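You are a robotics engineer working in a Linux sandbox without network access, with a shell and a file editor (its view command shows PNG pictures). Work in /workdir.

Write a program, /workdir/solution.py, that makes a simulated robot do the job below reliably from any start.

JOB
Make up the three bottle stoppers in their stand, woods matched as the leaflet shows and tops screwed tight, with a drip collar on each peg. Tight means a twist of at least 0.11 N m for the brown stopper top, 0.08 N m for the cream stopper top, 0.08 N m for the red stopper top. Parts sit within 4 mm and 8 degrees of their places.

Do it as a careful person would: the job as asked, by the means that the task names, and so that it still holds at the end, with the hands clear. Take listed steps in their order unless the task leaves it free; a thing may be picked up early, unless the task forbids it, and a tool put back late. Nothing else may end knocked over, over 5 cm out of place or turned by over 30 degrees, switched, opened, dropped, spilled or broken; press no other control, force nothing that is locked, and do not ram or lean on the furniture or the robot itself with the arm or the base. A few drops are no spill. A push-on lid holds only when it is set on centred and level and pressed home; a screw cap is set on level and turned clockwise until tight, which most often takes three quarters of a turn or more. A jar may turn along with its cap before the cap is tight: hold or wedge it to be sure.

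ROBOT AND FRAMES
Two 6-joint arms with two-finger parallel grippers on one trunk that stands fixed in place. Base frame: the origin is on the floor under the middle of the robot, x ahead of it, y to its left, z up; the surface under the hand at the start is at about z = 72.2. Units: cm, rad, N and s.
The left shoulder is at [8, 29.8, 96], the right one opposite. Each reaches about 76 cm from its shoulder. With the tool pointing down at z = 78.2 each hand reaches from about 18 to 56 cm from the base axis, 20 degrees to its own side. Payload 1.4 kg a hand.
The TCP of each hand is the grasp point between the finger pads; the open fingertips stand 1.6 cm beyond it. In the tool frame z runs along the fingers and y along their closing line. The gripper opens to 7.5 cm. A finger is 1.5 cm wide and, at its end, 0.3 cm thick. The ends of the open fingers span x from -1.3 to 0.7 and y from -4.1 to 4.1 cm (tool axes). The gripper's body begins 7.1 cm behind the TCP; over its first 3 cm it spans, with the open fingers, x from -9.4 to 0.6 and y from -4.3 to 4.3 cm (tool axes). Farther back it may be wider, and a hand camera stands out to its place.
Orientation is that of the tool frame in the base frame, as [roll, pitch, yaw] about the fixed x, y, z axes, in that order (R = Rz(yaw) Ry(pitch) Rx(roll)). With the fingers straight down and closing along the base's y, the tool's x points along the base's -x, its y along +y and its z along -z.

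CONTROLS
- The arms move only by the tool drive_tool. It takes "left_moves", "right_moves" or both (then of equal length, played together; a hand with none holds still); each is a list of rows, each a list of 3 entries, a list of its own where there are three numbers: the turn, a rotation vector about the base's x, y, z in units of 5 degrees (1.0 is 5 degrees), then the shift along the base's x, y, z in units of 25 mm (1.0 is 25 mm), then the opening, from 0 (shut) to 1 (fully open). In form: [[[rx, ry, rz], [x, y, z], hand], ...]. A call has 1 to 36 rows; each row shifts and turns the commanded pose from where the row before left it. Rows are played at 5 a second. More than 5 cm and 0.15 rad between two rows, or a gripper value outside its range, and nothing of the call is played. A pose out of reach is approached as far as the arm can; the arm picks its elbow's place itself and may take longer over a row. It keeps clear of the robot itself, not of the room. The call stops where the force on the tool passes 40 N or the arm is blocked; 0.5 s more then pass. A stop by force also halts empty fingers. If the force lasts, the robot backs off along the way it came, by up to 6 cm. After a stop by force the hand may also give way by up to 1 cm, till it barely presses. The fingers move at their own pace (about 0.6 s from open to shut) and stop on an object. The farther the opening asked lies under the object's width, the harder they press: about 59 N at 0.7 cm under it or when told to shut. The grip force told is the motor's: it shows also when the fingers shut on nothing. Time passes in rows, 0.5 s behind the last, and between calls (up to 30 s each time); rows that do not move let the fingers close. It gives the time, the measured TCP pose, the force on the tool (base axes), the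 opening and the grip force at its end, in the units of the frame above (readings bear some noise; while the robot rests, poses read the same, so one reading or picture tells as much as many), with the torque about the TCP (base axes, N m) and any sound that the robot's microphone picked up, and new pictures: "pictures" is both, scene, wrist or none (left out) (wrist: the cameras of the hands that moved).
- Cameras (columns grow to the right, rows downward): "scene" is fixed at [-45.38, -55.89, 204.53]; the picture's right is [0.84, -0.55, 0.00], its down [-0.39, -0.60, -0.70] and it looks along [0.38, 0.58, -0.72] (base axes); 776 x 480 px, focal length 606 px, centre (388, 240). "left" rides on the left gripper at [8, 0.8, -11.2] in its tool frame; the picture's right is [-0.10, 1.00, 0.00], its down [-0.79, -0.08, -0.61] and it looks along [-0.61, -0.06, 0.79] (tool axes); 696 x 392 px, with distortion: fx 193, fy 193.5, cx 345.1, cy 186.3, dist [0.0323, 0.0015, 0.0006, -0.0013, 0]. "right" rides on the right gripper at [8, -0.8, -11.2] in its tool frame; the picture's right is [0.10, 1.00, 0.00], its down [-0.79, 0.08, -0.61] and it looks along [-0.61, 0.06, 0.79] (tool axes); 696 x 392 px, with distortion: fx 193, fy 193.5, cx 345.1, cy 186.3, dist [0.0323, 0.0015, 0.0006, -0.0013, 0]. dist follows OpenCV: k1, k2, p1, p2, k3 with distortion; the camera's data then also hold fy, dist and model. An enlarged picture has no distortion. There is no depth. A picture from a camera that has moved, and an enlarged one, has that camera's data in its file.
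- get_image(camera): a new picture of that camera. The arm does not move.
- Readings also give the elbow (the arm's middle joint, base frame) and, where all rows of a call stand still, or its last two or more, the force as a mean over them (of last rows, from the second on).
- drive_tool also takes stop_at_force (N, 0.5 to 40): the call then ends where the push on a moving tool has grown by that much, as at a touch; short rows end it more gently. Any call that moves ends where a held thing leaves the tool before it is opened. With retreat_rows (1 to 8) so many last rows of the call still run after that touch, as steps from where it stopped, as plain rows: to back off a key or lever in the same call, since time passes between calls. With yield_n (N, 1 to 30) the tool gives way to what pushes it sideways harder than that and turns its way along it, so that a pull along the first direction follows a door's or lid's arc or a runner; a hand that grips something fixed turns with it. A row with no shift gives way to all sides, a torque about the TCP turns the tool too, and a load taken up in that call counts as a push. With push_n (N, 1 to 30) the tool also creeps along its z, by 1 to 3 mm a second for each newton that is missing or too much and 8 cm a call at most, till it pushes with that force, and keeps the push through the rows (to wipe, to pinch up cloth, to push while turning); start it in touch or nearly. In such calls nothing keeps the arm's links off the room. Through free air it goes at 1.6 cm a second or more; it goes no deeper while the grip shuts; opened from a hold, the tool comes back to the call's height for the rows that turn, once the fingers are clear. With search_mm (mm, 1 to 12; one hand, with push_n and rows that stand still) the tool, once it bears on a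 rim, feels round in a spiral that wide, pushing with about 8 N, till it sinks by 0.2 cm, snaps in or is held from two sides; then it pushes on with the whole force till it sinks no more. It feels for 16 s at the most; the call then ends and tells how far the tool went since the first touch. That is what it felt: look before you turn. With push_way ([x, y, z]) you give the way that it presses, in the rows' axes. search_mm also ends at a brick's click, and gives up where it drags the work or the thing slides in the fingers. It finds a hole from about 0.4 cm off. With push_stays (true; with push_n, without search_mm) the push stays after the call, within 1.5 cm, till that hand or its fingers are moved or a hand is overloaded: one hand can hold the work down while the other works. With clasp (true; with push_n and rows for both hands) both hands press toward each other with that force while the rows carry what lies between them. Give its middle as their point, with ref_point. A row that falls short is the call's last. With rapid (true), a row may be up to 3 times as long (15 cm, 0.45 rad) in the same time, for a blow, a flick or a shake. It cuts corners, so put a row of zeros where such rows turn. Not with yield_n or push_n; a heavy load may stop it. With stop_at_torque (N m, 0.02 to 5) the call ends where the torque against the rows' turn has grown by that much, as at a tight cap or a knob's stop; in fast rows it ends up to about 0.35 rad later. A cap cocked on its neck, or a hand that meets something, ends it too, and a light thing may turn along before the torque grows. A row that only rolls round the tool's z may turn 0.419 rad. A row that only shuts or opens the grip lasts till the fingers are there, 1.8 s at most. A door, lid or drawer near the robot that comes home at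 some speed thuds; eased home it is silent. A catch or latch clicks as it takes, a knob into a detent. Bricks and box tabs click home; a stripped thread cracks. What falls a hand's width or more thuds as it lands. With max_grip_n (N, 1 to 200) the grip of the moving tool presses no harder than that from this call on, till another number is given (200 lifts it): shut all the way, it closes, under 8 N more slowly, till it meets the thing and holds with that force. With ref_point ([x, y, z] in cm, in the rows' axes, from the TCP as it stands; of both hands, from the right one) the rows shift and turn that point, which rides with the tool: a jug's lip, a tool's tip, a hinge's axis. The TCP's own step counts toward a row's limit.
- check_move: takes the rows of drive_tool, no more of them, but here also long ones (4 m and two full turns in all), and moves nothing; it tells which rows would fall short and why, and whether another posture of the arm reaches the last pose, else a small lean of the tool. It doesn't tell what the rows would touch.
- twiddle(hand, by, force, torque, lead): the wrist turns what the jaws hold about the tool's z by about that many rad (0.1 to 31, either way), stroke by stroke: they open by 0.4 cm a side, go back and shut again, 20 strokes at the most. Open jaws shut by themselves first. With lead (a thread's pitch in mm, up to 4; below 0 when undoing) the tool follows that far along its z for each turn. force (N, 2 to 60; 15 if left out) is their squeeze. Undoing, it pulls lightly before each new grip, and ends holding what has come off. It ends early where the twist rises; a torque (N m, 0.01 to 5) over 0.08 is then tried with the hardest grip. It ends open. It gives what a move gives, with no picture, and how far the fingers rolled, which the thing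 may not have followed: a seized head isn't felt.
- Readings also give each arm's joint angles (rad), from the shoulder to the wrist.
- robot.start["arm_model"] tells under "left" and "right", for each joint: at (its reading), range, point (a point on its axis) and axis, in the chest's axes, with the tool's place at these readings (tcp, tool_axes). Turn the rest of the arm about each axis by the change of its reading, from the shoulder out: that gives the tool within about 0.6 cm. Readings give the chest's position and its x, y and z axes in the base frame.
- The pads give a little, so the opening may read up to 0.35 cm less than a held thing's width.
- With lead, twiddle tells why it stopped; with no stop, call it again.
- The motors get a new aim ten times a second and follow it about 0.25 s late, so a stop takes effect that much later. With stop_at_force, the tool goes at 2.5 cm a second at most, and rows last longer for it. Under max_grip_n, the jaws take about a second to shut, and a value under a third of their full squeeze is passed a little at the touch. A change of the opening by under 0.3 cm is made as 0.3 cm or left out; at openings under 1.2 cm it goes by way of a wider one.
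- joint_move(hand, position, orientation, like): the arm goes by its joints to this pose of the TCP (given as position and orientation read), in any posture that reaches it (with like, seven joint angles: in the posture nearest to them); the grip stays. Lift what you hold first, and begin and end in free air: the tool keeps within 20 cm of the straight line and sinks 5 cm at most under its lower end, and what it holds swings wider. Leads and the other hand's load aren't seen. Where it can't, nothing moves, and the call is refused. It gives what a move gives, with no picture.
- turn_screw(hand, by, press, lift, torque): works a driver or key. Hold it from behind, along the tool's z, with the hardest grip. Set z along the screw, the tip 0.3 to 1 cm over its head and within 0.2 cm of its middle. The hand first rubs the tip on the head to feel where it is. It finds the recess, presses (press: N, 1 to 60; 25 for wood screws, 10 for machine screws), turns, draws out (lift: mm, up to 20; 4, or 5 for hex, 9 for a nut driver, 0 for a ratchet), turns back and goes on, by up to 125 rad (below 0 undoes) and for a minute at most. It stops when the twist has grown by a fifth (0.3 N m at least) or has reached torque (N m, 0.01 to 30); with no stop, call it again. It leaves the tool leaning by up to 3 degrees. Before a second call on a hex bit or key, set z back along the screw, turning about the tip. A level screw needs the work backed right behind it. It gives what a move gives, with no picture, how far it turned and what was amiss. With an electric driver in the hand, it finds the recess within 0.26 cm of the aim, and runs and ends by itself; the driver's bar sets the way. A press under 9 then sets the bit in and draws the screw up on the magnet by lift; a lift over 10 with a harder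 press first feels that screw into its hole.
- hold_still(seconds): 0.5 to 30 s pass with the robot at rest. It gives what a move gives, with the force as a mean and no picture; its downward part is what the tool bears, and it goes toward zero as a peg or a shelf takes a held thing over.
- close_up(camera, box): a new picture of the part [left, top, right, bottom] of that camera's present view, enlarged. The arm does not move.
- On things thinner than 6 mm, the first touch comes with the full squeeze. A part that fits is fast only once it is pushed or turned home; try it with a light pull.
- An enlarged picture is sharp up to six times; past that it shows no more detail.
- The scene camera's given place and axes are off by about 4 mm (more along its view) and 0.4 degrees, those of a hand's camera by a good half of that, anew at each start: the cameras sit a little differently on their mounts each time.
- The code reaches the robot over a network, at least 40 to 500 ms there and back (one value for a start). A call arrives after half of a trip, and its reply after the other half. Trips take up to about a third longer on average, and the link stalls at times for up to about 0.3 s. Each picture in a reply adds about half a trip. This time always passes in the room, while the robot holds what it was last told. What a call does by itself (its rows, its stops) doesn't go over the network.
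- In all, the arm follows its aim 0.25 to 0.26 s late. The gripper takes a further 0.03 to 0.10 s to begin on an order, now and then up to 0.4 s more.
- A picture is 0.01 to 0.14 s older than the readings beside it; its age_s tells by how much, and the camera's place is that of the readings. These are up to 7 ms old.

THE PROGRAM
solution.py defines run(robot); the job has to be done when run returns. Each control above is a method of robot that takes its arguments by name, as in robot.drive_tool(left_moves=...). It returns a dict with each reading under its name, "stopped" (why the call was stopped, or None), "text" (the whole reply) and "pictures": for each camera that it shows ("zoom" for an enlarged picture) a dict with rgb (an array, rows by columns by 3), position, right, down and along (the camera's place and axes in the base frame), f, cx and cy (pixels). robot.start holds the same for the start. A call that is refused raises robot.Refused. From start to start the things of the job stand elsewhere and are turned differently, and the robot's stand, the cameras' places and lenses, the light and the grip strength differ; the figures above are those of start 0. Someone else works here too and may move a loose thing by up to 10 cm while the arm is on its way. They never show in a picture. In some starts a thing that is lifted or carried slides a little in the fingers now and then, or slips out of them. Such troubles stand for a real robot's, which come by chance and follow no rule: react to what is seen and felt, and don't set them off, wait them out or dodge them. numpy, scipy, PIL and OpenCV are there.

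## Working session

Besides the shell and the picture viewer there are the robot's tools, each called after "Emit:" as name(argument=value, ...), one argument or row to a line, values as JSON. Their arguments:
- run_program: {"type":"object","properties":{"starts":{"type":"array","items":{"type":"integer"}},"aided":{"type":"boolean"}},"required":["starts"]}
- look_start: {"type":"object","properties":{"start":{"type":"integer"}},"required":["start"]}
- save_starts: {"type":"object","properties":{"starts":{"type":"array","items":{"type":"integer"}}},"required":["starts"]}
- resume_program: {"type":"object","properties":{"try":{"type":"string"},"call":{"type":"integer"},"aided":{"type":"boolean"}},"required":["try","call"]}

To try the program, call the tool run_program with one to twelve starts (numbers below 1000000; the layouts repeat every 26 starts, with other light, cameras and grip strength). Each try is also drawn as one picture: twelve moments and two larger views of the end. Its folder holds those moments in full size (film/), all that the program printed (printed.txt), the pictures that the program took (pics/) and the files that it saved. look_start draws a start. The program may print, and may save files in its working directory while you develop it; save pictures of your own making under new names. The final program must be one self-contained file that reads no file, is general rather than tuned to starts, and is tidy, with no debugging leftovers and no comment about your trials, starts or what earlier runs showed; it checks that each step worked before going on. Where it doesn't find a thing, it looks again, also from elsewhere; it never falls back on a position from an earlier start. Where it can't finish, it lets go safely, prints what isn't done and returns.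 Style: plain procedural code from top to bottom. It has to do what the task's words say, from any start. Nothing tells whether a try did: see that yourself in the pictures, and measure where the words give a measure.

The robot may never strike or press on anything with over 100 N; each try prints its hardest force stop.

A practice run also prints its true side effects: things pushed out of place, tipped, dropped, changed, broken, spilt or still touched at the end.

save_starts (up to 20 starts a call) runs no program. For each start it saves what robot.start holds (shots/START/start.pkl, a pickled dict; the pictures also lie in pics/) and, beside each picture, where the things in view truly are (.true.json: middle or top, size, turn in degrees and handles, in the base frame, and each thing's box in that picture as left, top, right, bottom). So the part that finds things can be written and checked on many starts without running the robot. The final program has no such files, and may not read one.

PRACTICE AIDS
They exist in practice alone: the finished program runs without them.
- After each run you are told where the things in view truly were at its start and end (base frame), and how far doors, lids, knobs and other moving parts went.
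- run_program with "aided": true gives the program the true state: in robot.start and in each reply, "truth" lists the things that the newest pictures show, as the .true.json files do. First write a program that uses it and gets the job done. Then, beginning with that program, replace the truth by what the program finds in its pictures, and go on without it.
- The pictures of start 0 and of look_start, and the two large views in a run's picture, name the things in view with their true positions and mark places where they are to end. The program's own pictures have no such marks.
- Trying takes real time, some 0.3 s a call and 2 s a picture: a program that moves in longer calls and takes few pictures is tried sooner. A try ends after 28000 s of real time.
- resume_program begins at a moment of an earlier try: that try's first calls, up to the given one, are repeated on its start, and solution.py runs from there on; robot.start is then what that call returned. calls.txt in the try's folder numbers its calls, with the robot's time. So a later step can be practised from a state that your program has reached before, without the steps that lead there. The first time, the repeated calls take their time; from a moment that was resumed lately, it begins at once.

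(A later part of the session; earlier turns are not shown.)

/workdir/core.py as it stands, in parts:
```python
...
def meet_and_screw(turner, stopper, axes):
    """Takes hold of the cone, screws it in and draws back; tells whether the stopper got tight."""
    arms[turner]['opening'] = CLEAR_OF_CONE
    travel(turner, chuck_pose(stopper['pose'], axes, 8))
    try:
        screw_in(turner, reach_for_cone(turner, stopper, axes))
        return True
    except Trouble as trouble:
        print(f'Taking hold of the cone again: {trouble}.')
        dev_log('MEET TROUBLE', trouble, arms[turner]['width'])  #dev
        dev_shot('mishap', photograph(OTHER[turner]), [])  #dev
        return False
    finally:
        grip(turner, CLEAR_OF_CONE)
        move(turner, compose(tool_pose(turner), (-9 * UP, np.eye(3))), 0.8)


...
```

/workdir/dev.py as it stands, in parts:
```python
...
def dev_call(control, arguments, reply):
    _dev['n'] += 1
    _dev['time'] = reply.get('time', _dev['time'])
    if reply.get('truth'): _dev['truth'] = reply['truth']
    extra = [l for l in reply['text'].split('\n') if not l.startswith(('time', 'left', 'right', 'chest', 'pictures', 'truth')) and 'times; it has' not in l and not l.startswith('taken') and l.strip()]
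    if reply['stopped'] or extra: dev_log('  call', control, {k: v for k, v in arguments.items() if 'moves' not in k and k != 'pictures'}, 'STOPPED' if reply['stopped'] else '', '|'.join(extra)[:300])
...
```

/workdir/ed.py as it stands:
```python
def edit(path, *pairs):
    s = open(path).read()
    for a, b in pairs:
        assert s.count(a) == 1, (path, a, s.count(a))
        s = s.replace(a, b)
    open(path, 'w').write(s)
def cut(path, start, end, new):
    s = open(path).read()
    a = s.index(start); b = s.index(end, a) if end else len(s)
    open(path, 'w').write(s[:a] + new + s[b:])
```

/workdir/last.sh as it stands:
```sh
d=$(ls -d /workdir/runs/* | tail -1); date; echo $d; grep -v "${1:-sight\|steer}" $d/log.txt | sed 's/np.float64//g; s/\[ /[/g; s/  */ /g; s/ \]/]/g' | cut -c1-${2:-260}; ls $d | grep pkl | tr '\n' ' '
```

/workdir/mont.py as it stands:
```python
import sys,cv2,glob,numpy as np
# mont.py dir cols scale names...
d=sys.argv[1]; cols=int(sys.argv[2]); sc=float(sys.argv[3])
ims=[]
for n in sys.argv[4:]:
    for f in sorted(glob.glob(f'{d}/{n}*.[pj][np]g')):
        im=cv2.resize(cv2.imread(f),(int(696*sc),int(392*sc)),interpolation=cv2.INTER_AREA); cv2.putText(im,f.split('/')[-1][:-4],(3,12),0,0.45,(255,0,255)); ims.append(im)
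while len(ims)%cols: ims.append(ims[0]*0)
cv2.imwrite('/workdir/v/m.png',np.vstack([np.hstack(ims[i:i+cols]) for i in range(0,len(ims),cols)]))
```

```bash
cd /workdir && cat > brief.py <<'EOF'
import sys, glob, re
# brief.py RUN : one compact line per step
for d in sorted(glob.glob(f'runs/{sys.argv[1]}*')):
    try: L = open(d + '/log.txt').read().splitlines()
    except Exception: print(d, 'no log'); continue
    out = []; pecks = 0; strokes = None
    def flush():
        global pecks
        if pecks: out.append(f'p{pecks}')
        pecks = 0
    for l in L:
        m = re.match(r'\[(\d+) (\d+)s\] +(.*)', l)
        if not m: continue
        n, t, s = m.groups(); s = re.sub(r'np.float64', '', s); w = s.split()
        if w[0] == 'peck': pecks += 1; continue
        if w[0] in ('STEP', 'TROUBLE', 'LIFTED?', 'SEATED?', 'MEET'): flush()
        if w[0] == 'STEP': out.append(f'| {n}:' + w[2][0] + '.' + ''.join(x[:3] for x in w[3:]))
        elif w[0] == 'PLAN':
            i = [k for k, x in enumerate(w) if x in ('left', 'right')][0]
            out.append(w[i][0].upper() + (f'({w[i+1]})' if float(w[i+1]) > 2 else ''))
        elif w[0] == 'PUT': out.append('put')
        elif w[0] == 'TROUBLE' or s.startswith('MEET TROUBLE'): out.append(f'\n   !!{n} {s[:110]}\n  ')
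        elif w[0] == 'LIFTED?':
            v = [float(x) for x in re.findall(r'[\d.]+', s.split(']')[0])]
            if v[0] + v[1] - v[2] - v[3] < 0.5: out.append(f'lift{v}')
        elif w[0] == 'twist': strokes = (w[1], w[2])
        elif w[0] == 'TIGHT?': out.append(f's{strokes[0]}:{strokes[1]}')
        elif w[0] == 'call': out.append(f'<{n} {s[5:130]}>')
        elif w[0] == 'route': out.append(f'<{n} route {w[2]}>')
    print('==', d, L[-1].split(']')[0][1:], ' '.join(out))
EOF
python brief.py 028
```

```text
== runs/028_start1 774 1084s | 89:r.stecon L p1 | 119:m.stecon L p1 | 147:l.stecon L p1 | 173:r.brorin L p4 | 230:m.redrin L p1 | 256:l.crerin L p1 | 282:l.brotop R(3.36) put L p3 s7:0.26 p1 | 428:m.cretop L(3.64) L(4.13) put R p1 s7:0.19 p1 | 557:r.redtop R p1 s6:0.37 p1 | 658:l.redcol R(3.62) put L p1 
   !!703 TROUBLE the red collar does not sit at its place
   | 713:r.redcol R p1 
   !!740 TROUBLE the red collar does not sit at its place
  
== runs/028_start16 668 1062s | 85:r.stecon L p1 | 112:m.stecon L p1 | 137:l.stecon L p1 | 163:r.brorin L p1 | 189:m.redrin L p2 | 226:l.crerin L p1 | 252:l.brotop R(2.01) <260 drive_tool {'max_grip_n': 40} STOPPED stopped in row 1 (right hand): the held thing left the tool; the commanded pose is now > 
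   !!260 TROUBLE the right arm was stopped: stopped in row 1 (right hand): the held thing left the tool; the commanded 
   | 261:m.cretop R <262 drive_tool {} STOPPED stops so far: 1|stopped in row 5 (right hand): the arm was blocked (arm near the robot's body); the com> 
   !!262 TROUBLE the right arm was stopped: stopped in row 5 (right hand): the arm was blocked (arm near the robot's bo
   | 262:r.redtop R <262 route 12.79> <263 drive_tool {}  stops so far: 1> <264 drive_tool {}  stops so far: 1> <267 drive_tool {}  stops so far: 1> <268 drive_tool {}  stops so far: 1> <269 drive_tool {}  stops so far: 1> <270 drive_tool {'max_grip_n': 40}  stops so far: 1> <271 drive_tool {}  stops so far: 1> <274 drive_tool {}  stops so far: 1> <278 drive_tool {}  stops so far: 1> <282 drive_tool {}  stops so far: 1> <283 drive_tool {}  stops so far: 1> <284 drive_tool {}  stops so far: 1> <285 drive_tool {}  stops so far: 1> <286 drive_tool {}  stops so far: 1> <287 drive_tool {}  stops so far: 1> <288 drive_tool {}  stops so far: 1> p1 lift[0.11, 0.18, 0.01, 0.1] <291 drive_tool {'max_grip_n': 59}  stops so far: 1> <291 route 12.27> <292 drive_tool {}  stops so far: 1> <295 drive_tool {}  stops so far: 1> <298 drive_tool {}  stops so far: 1> <301 drive_tool {}  stops so far: 1> <302 drive_tool {'rapid': True}  stops so far: 1> <303 drive_tool {'max_grip_n': 40}  stops so far: 1> <306 drive_tool {}  stops so far: 1> <307 drive_tool {}  stops so far: 1> <308 drive_tool {}  stops so far: 1> <309 drive_tool {'max_grip_n': 59}  stops so far: 1> <310 drive_tool {'rapid': True}  stops so far: 1> <311 drive_tool {'max_grip_n': 40}  stops so far: 1> <312 drive_tool {}  stops so far: 1> <313 drive_tool {}  stops so far: 1> <314 drive_tool {}  stops so far: 1> <315 drive_tool {'max_grip_n':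 59}  stops so far: 1> <316 drive_tool {'rapid': True}  stops so far: 1> <317 drive_tool {'max_grip_n': 40}  stops so far: 1> <318 drive_tool {}  stops so far: 1> <319 drive_tool {}  stops so far: 1> <320 drive_tool {}  stops so far: 1> <321 drive_tool {'max_grip_n': 59}  stops so far: 1> <322 drive_tool {'rapid': True}  stops so far: 1> <323 drive_tool {'max_grip_n': 40}  stops so far: 1> <324 drive_tool {}  stops so far: 1> <325 drive_tool {}  stops so far: 1> <326 drive_tool {}  stops so far: 1> <327 drive_tool {'max_grip_n': 59}  stops so far: 1> <328 drive_tool {'rapid': True}  stops so far: 1> <329 drive_tool {'max_grip_n': 40}  stops so far: 1> 
   !!329 MEET TROUBLE the fingers did not close on the cone 2.95
   <331 drive_tool {'max_grip_n': 59}  stops so far: 1> <332 drive_tool {}  stops so far: 1> <335 drive_tool {}  stops so far: 1> <338 drive_tool {}  stops so far: 1> <341 drive_tool {}  stops so far: 1> <342 drive_tool {'rapid': True}  stops so far: 1> <343 drive_tool {'max_grip_n': 40}  stops so far: 1> <346 drive_tool {}  stops so far: 1> <347 drive_tool {}  stops so far: 1> <348 drive_tool {}  stops so far: 1> <349 drive_tool {'max_grip_n': 59}  stops so far: 1> <350 drive_tool {'rapid': True}  stops so far: 1> <351 drive_tool {'max_grip_n': 40}  stops so far: 1> <352 drive_tool {}  stops so far: 1> <353 drive_tool {}  stops so far: 1> <354 drive_tool {'max_grip_n': 59}  stops so far: 1> <355 drive_tool {'rapid': True}  stops so far: 1> <356 drive_tool {'max_grip_n': 40}  stops so far: 1> <357 drive_tool {}  stops so far: 1> <358 drive_tool {'max_grip_n': 59}  stops so far: 1> <359 drive_tool {'max_grip_n': 59}  stops so far: 1> <360 drive_tool {}  stops so far: 1> <361 drive_tool {}  stops so far: 1> s2:0.3 <364 drive_tool {}  stops so far: 1> <368 drive_tool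 {}  stops so far: 1> <372 drive_tool {}  stops so far: 1> <373 drive_tool {}  stops so far: 1> <374 drive_tool {}  stops so far: 1> <375 drive_tool {}  stops so far: 1> <376 drive_tool {'max_grip_n': 59}  stops so far: 1> <377 drive_tool {}  stops so far: 1> p1 | 379:l.brotop R <380 drive_tool {}  stops so far: 1> 
   !!382 TROUBLE the brown top is not where it was
   <383 drive_tool {}  stops so far: 1> <384 drive_tool {}  stops so far: 1> <387 drive_tool {}  stops so far: 1> <390 drive_tool {}  stops so far: 1> | 392:m.cretop R <393 drive_tool {}  stops so far: 1> <396 drive_tool {}  stops so far: 1> <397 drive_tool {}  stops so far: 1> <398 drive_tool {}  stops so far: 1> <399 drive_tool {'max_grip_n': 40}  stops so far: 1> <400 drive_tool {'max_grip_n': 59}  stops so far: 1> 
   !!400 TROUBLE the fingers did not close on the cream top
   <401 drive_tool {}  stops so far: 1> <402 drive_tool {}  stops so far: 1> <405 drive_tool {}  stops so far: 1> <408 drive_tool {}  stops so far: 1> | 410:l.brotop R(3.27) <411 drive_tool {}  stops so far: 1> <414 drive_tool {}  stops so far: 1> <415 drive_tool {}  stops so far: 1> <416 drive_tool {}  stops so far: 1> <417 drive_tool {'max_grip_n': 40}  stops so far: 1> <418 drive_tool {}  stops so far: 1> put <421 drive_tool {}  stops so far: 1> <422 drive_tool {}  stops so far: 1> <423 drive_tool {}  stops so far: 1> <424 drive_tool {}  stops so far: 1> <425 drive_tool {'max_grip_n': 59}  stops so far: 1> <426 drive_tool {}  stops so far: 1> L <429 drive_tool {}  stops so far: 1> <430 drive_tool {}  stops so far: 1> <433 drive_tool {}  stops so far: 1> <434 drive_tool {}  stops so far: 1> <435 drive_tool {}  stops so far: 1> <436 drive_tool {'max_grip_n': 40}  stops so far: 1> <437 drive_tool {}  stops so far: 1> <440 drive_tool {}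  stops so far: 1> <444 drive_tool {}  stops so far: 1> <448 drive_tool {}  stops so far: 1> <449 drive_tool {}  stops so far: 1> <450 drive_tool {}  stops so far: 1> <451 drive_tool {}  stops so far: 1> <452 drive_tool {}  stops so far: 1> <453 drive_tool {}  stops so far: 1> <454 drive_tool {}  stops so far: 1> p1 <457 drive_tool {'max_grip_n': 59}  stops so far: 1> <458 drive_tool {}  stops so far: 1> <461 drive_tool {}  stops so far: 1> <464 drive_tool {}  stops so far: 1> <467 drive_tool {}  stops so far: 1> <468 drive_tool {'rapid': True}  stops so far: 1> <469 drive_tool {'max_grip_n': 40}  stops so far: 1> <472 drive_tool {}  stops so far: 1> <473 drive_tool {}  stops so far: 1> <474 drive_tool {}  stops so far: 1> <475 drive_tool {'max_grip_n': 59}  stops so far: 1> <476 drive_tool {'rapid': True}  stops so far: 1> <477 drive_tool {'max_grip_n': 40}  stops so far: 1> <478 drive_tool {}  stops so far: 1> <479 drive_tool {}  stops so far: 1> <480 drive_tool {}  stops so far: 1> <481 drive_tool {'max_grip_n': 59}  stops so far: 1> <482 drive_tool {'rapid': True}  stops so far: 1> <483 drive_tool {'max_grip_n': 40}  stops so far: 1> <484 drive_tool {}  stops so far: 1> <485 drive_tool {}  stops so far: 1> <486 drive_tool {}  stops so far: 1> <487 drive_tool {'max_grip_n': 59}  stops so far: 1> <488 drive_tool {'rapid': True}  stops so far: 1> <489 drive_tool {'max_grip_n': 40}  stops so far: 1> <490 drive_tool {}  stops so far: 1> <491 drive_tool {}  stops so far: 1> <492 drive_tool {}  stops so far: 1> <493 drive_tool {'max_grip_n': 59}  stops so far: 1> <494 drive_tool {'rapid': True}  stops so far: 1> <495 drive_tool {'max_grip_n': 40}  stops so far: 1> <496 drive_tool {}  stops so far: 1> <497 drive_tool {}  stops so far: 1> <498 drive_tool {}  stops so far: 1>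 <499 drive_tool {'max_grip_n': 59}  stops so far: 1> <500 drive_tool {'rapid': True}  stops so far: 1> <501 drive_tool {'max_grip_n': 40}  stops so far: 1> <502 drive_tool {}  stops so far: 1> <503 drive_tool {}  stops so far: 1> <504 drive_tool {}  stops so far: 1> <505 drive_tool {'max_grip_n': 59}  stops so far: 1> <506 drive_tool {'rapid': True}  stops so far: 1> <507 drive_tool {'max_grip_n': 40}  stops so far: 1> <508 drive_tool {}  stops so far: 1> <509 drive_tool {}  stops so far: 1> <510 drive_tool {'max_grip_n': 59}  stops so far: 1> <511 drive_tool {'rapid': True}  stops so far: 1> <512 drive_tool {'max_grip_n': 40}  stops so far: 1> <513 drive_tool {}  stops so far: 1> <514 drive_tool {'max_grip_n': 59}  stops so far: 1> <515 drive_tool {'max_grip_n': 59}  stops so far: 1> <516 drive_tool {}  stops so far: 1> <517 drive_tool {}  stops so far: 1> s7:0.39 <520 drive_tool {}  stops so far: 1> <524 drive_tool {}  stops so far: 1> <528 drive_tool {}  stops so far: 1> <529 drive_tool {}  stops so far: 1> <530 drive_tool {}  stops so far: 1> <531 drive_tool {}  stops so far: 1> <532 drive_tool {'max_grip_n': 59}  stops so far: 1> <533 drive_tool {}  stops so far: 1> p1 | 535:m.cretop R <536 drive_tool {}  stops so far: 1> <537 drive_tool {}  stops so far: 1> <540 drive_tool {}  stops so far: 1> <541 drive_tool {}  stops so far: 1> <542 drive_tool {}  stops so far: 1> <543 drive_tool {'max_grip_n': 40}  stops so far: 1> <544 drive_tool {'max_grip_n': 59}  stops so far: 1> 
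   !!544 TROUBLE the fingers did not close on the cream top
   <545 drive_tool {}  stops so far: 1> <546 drive_tool {}  stops so far: 1> <549 drive_tool {}  stops so far: 1> <552 drive_tool {}  stops so far: 1> | 554:m.cretop R <555 drive_tool {}  stops so far: 1> <558 drive_tool {}  stops so far: 1> <559 drive_tool {}  stops so far: 1> <560 drive_tool {}  stops so far: 1> <561 drive_tool {'max_grip_n': 40}  stops so far: 1> <562 drive_tool {'max_grip_n': 59}  stops so far: 1> 
   !!562 TROUBLE the fingers did not close on the cream top
   <563 drive_tool {}  stops so far: 1> <564 drive_tool {}  stops so far: 1> <567 drive_tool {}  stops so far: 1> <570 drive_tool {}  stops so far: 1> | 572:l.redcol R(3.01) <573 drive_tool {}  stops so far: 1> <576 drive_tool {}  stops so far: 1> <577 drive_tool {}  stops so far: 1> <578 drive_tool {}  stops so far: 1> <579 drive_tool {'max_grip_n': 40}  stops so far: 1> <580 drive_tool {}  stops so far: 1> put <583 drive_tool {}  stops so far: 1> <584 drive_tool {}  stops so far: 1> <585 drive_tool {}  stops so far: 1> <586 drive_tool {}  stops so far: 1> <587 drive_tool {'max_grip_n': 59}  stops so far: 1> <588 drive_tool {}  stops so far: 1> L <591 drive_tool {}  stops so far: 1> <591 route 10.72> <592 drive_tool {}  stops so far: 1> <595 drive_tool {}  stops so far: 1> <596 drive_tool {}  stops so far: 1> <597 drive_tool {}  stops so far: 1> <598 drive_tool {'max_grip_n': 40}  stops so far: 1> <599 drive_tool {}  stops so far: 1> <602 drive_tool {}  stops so far: 1> <606 drive_tool {}  stops so far: 1> <610 drive_tool {}  stops so far: 1> <611 drive_tool {}  stops so far: 1> <612 drive_tool {}  stops so far: 1> <613 drive_tool {}  stops so far: 1> <614 drive_tool {'max_grip_n': 59}  stops so far: 1> <615 drive_tool {}  stops so far: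 1> p1 | 617:r.redcol R <618 drive_tool {}  stops so far: 1> <618 route 10.2> <619 drive_tool {}  stops so far: 1> <622 drive_tool {}  stops so far: 1> <623 drive_tool {}  stops so far: 1> <624 drive_tool {}  stops so far: 1> <625 drive_tool {'max_grip_n': 40}  stops so far: 1> <626 drive_tool {}  stops so far: 1> <629 drive_tool {}  stops so far: 1> <633 drive_tool {}  stops so far: 1> <637 drive_tool {}  stops so far: 1> <638 drive_tool {}  stops so far: 1> <639 drive_tool {}  stops so far: 1> <640 drive_tool {}  stops so far: 1> <641 drive_tool {'max_grip_n': 59}  stops so far: 1> <642 drive_tool {}  stops so far: 1> p1 <645 drive_tool {}  stops so far: 1> <646 drive_tool {}  stops so far: 1> <647 drive_tool {}  stops so far: 1> <650 drive_tool {}  stops so far: 1> <654 drive_tool {}  stops so far: 1> <657 drive_tool {}  stops so far: 1> <658 drive_tool {}  stops so far: 1> <661 drive_tool {}  stops so far: 1> <665 drive_tool {}  stops so far: 1> <668 drive_tool {}  stops so far: 1>
== runs/028_start2 696 636s | 83:r.stecon L p1 | 110:m.stecon L p1 | 140:l.stecon L p1 | 167:r.brorin L(2.79) p1 | 195:m.redrin L p1 | 223:l.crerin L 
   !!226 TROUBLE the cream ring is not where it was
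   | 251:l.crerin L p2 | 287:l.brotop R p7 s7:0.27 p10 
   !!544 TROUBLE the tight brown stopper does not go on
   p10 
   !!650 TROUBLE the tight brown stopper does not go on
   
   !!652 TROUBLE there is no place to put the tight brown stopper down
   
   !!654 TROUBLE there is no place to put the tight brown stopper down
   
   !!656 TROUBLE there is no place to put the tight brown stopper down
   
   !!658 TROUBLE there is no place to put the tight brown stopper down
   
   !!660 TROUBLE there is no place to put the tight brown stopper down
   
   !!662 TROUBLE there is no place to put the tight brown stopper down
   
   !!664 TROUBLE there is no place to put the tight brown stopper down
   
   !!666 TROUBLE there is no place to put the tight brown stopper down
   
   !!668 TROUBLE there is no place to put the tight brown stopper down
   
   !!670 TROUBLE there is no place to put the tight brown stopper down
   
   !!672 TROUBLE there is no place to put the tight brown stopper down
   
   !!674 TROUBLE there is no place to put the tight brown stopper down
   
   !!676 TROUBLE there is no place to put the tight brown stopper down
   
   !!678 TROUBLE there is no place to put the tight brown stopper down
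   
   !!680 TROUBLE there is no place to put the tight brown stopper down
   
   !!682 TROUBLE there is no place to put the tight brown stopper down
   
   !!684 TROUBLE there is no place to put the tight brown stopper down
   
   !!686 TROUBLE there is no place to put the tight brown stopper down
   
   !!688 TROUBLE there is no place to put the tight brown stopper down
   
   !!690 TROUBLE there is no place to put the tight brown stopper down
   
   !!692 TROUBLE there is no place to put the tight brown stopper down
   
   !!694 TROUBLE there is no place to put the tight brown stopper down
  
== runs/028_start5 995 1127s | 105:r.stecon L p1 | 134:m.stecon L p1 | 160:l.stecon L p1 | 186:r.brorin L p1 | 212:m.redrin L p10 
   !!328 TROUBLE the red ring does not go on
   put 
   !!339 TROUBLE the red ring is not where it was
   | 349:l.crerin L p1 | 375:m.redrin L p10 
   !!491 TROUBLE the red ring does not go on
   put | 502:m.redrin L p1 
   !!530 TROUBLE the red ring does not sit at its place
   | 540:l.brotop R p3 s7:0.24 p1 | 669:m.cretop R(3.64) put R p1 s7:0.21 p1 | 793:r.redtop R p1 s6:0.4 p1 | 895:l.redcol R(3.01) put L p1 | 940:r.redcol R p1
```

```bash
cd /workdir && python - <<'EOF'
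from ed import *
edit('dev.py', ("'pictures', 'truth'))", "'pictures', 'truth', 'stops so far'))"))
edit('brief.py', ("elif w[0] == 'call': out.append", "elif w[0] == 'call' and 'STOPPED' not in s and 'stops so far' not in s: out.append"),
 ("elif w[0] == 'TROUBLE' or s.startswith('MEET TROUBLE'): out.append(f'\\n   !!{n} {s[:110]}\\n  ')",
  "elif w[0] == 'TROUBLE' or s.startswith('MEET TROUBLE'):\n            s = s.replace('TROUBLE ', '').replace('the ', '').replace('was stopped: stopped ', '')[:75]\n            if out and out[-1].endswith(s + ']'): continue\n            out.append(f'[!!{n} {s}]')"))
EOF
cat > seg.sh <<'EOF'
# seg.sh RUN FROM TO [grep pattern] [width]
awk -v a=$2 -v b=$3 '{n=substr($1,2)+0; if (n>=a && n<=b) print}' runs/$1/log.txt | grep -v "stops so far: [0-9]*$" | grep "${4:-.}" | sed 's/np.float64//g; s/\[ /[/g; s/  */ /g; s/ \]/]/g; s/^\[\([0-9]*\) [0-9]*s\]/\1/; s/0\././g' | cut -c1-${5:-170}
EOF
sh seg.sh 028_start5 212 290 'PLAN\|grip\|seating\|hold\|entry\|peck\| at '; python mont.py runs/028_start5 3 0.62 z022 z023 z025 z027
```

```text
212 PLAN red ring left .35 h-46 l-15 opening 4.57 stations 0
219 gripped 3.03 of 3.07 waist [-.09 .07 1.19]
222 hold red ring .52 44 slid [-.66 -.09 .24] [ 4.39 -18.23 1.28] err [.3 -.54 -.35] tilt 19.2/0 ray [.18 -.27 -.95]
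222 seating .88 h-156 l-34 c4 detour 2.0
225 hold red ring .42 46 slid [.21 .05 .01] [-.54 -1.32 -.49] err [-.26 -.14 -.47] tilt 1.5/19 ray [.01 -.03 -1.]
226 entry .47 13 [.16 .14 -.] nominal [.14 .09 -.04]
229 hold red ring .41 46 slid [-.02 -. .01] [.97 .38 .72] err [-.19 -.16 -.44] tilt 1.0/20 ray [.03 -.01 -1.]
230 entry .28 10 [.01 .04 .] nominal [.01 .01 -.02]
232 peck 0 from [. .04 .5]
233 at [.58 .2 -.18]
234 at [.48 .23 -.1]
235 at [.14 .1 -.24]
236 at [.1 -.09 -.24]
240 peck 1 from [-.13 .01 .48]
241 at [.25 -.13 -.21]
242 at [.23 .05 -.17]
243 at [.08 -.07 -.26]
244 at [.08 .01 -.24]
248 hold red ring .42 46 slid [.04 -. -.03] [-.25 1.08 -.06] err [-.28 -.32 -.39] tilt 2.4/21 ray [.04 .01 -1.]
249 entry .33 15 [.01 -.05 -.] nominal [-.07 -.25 -.01]
252 peck 2 from [.07 -.03 .52]
253 at [.64 -.11 -.16]
254 at [.55 .07 -.15]
255 at [.17 -.03 -.28]
256 at [.15 -.1 -.29]
261 peck 3 from [-.14 -.01 .74]
262 at [.21 -.03 -.33]
263 at [.17 -.01 -.27]
264 at [.02 -.05 -.33]
265 at [.01 .01 -.34]
269 hold red ring .41 46 slid [-.09 .06 -.03] [-1.1 -2.3 -.96] err [-.28 -.19 -.48] tilt .4/21 ray [.03 . -1.]
270 entry .25 22 [-.02 .13 .] nominal [-.02 .08 .01]
273 peck 4 from [.18 .04 .48]
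274 at [.67 .05 -.13]
275 at [.64 .17 -.1]
276 at [.41 .02 -.16]
277 at [.24 -.06 -.24]
283 peck 5 from [.19 .2 .88]
284 at [.69 .11 -.1]
285 at [.59 .17 -.08]
286 at [.31 .05 -.19]
287 at [.3 .06 -.2]
```

View /workdir/v/m.png

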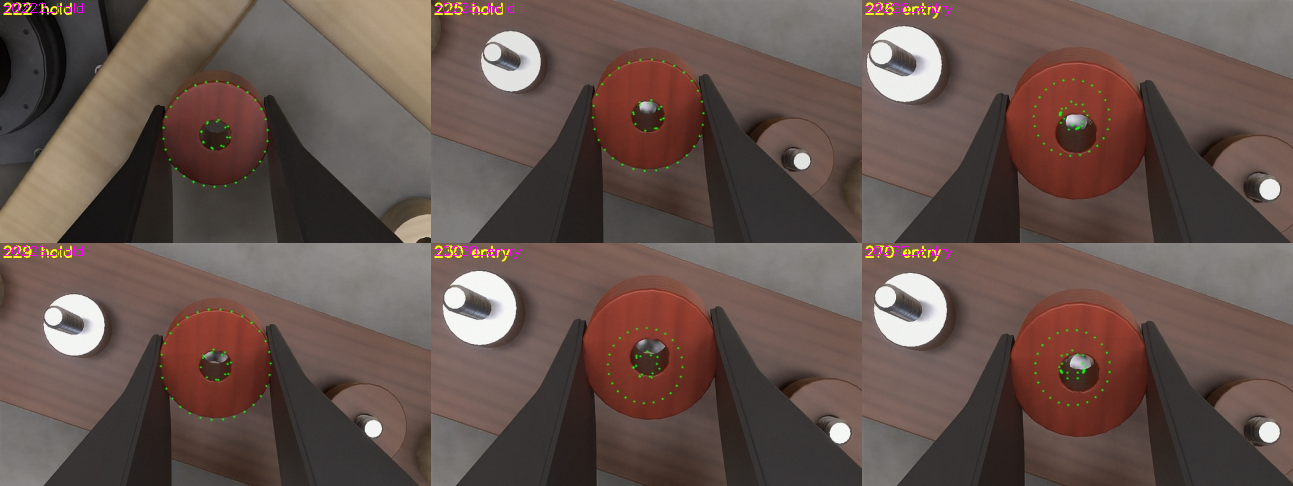

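```bash
cd /workdir && wc -l src/*.py dev.py
```

```text
   373 src/a_base.py
   288 src/b_vision.py
   138 src/c_parts.py
   223 src/c_search.py
   154 src/d_motion.py
   131 src/e_looking.py
   160 src/f_planning.py
   256 src/g_handling.py
   174 src/h_screwing.py
   173 src/i_job.py
   110 dev.py
  2180 total
```

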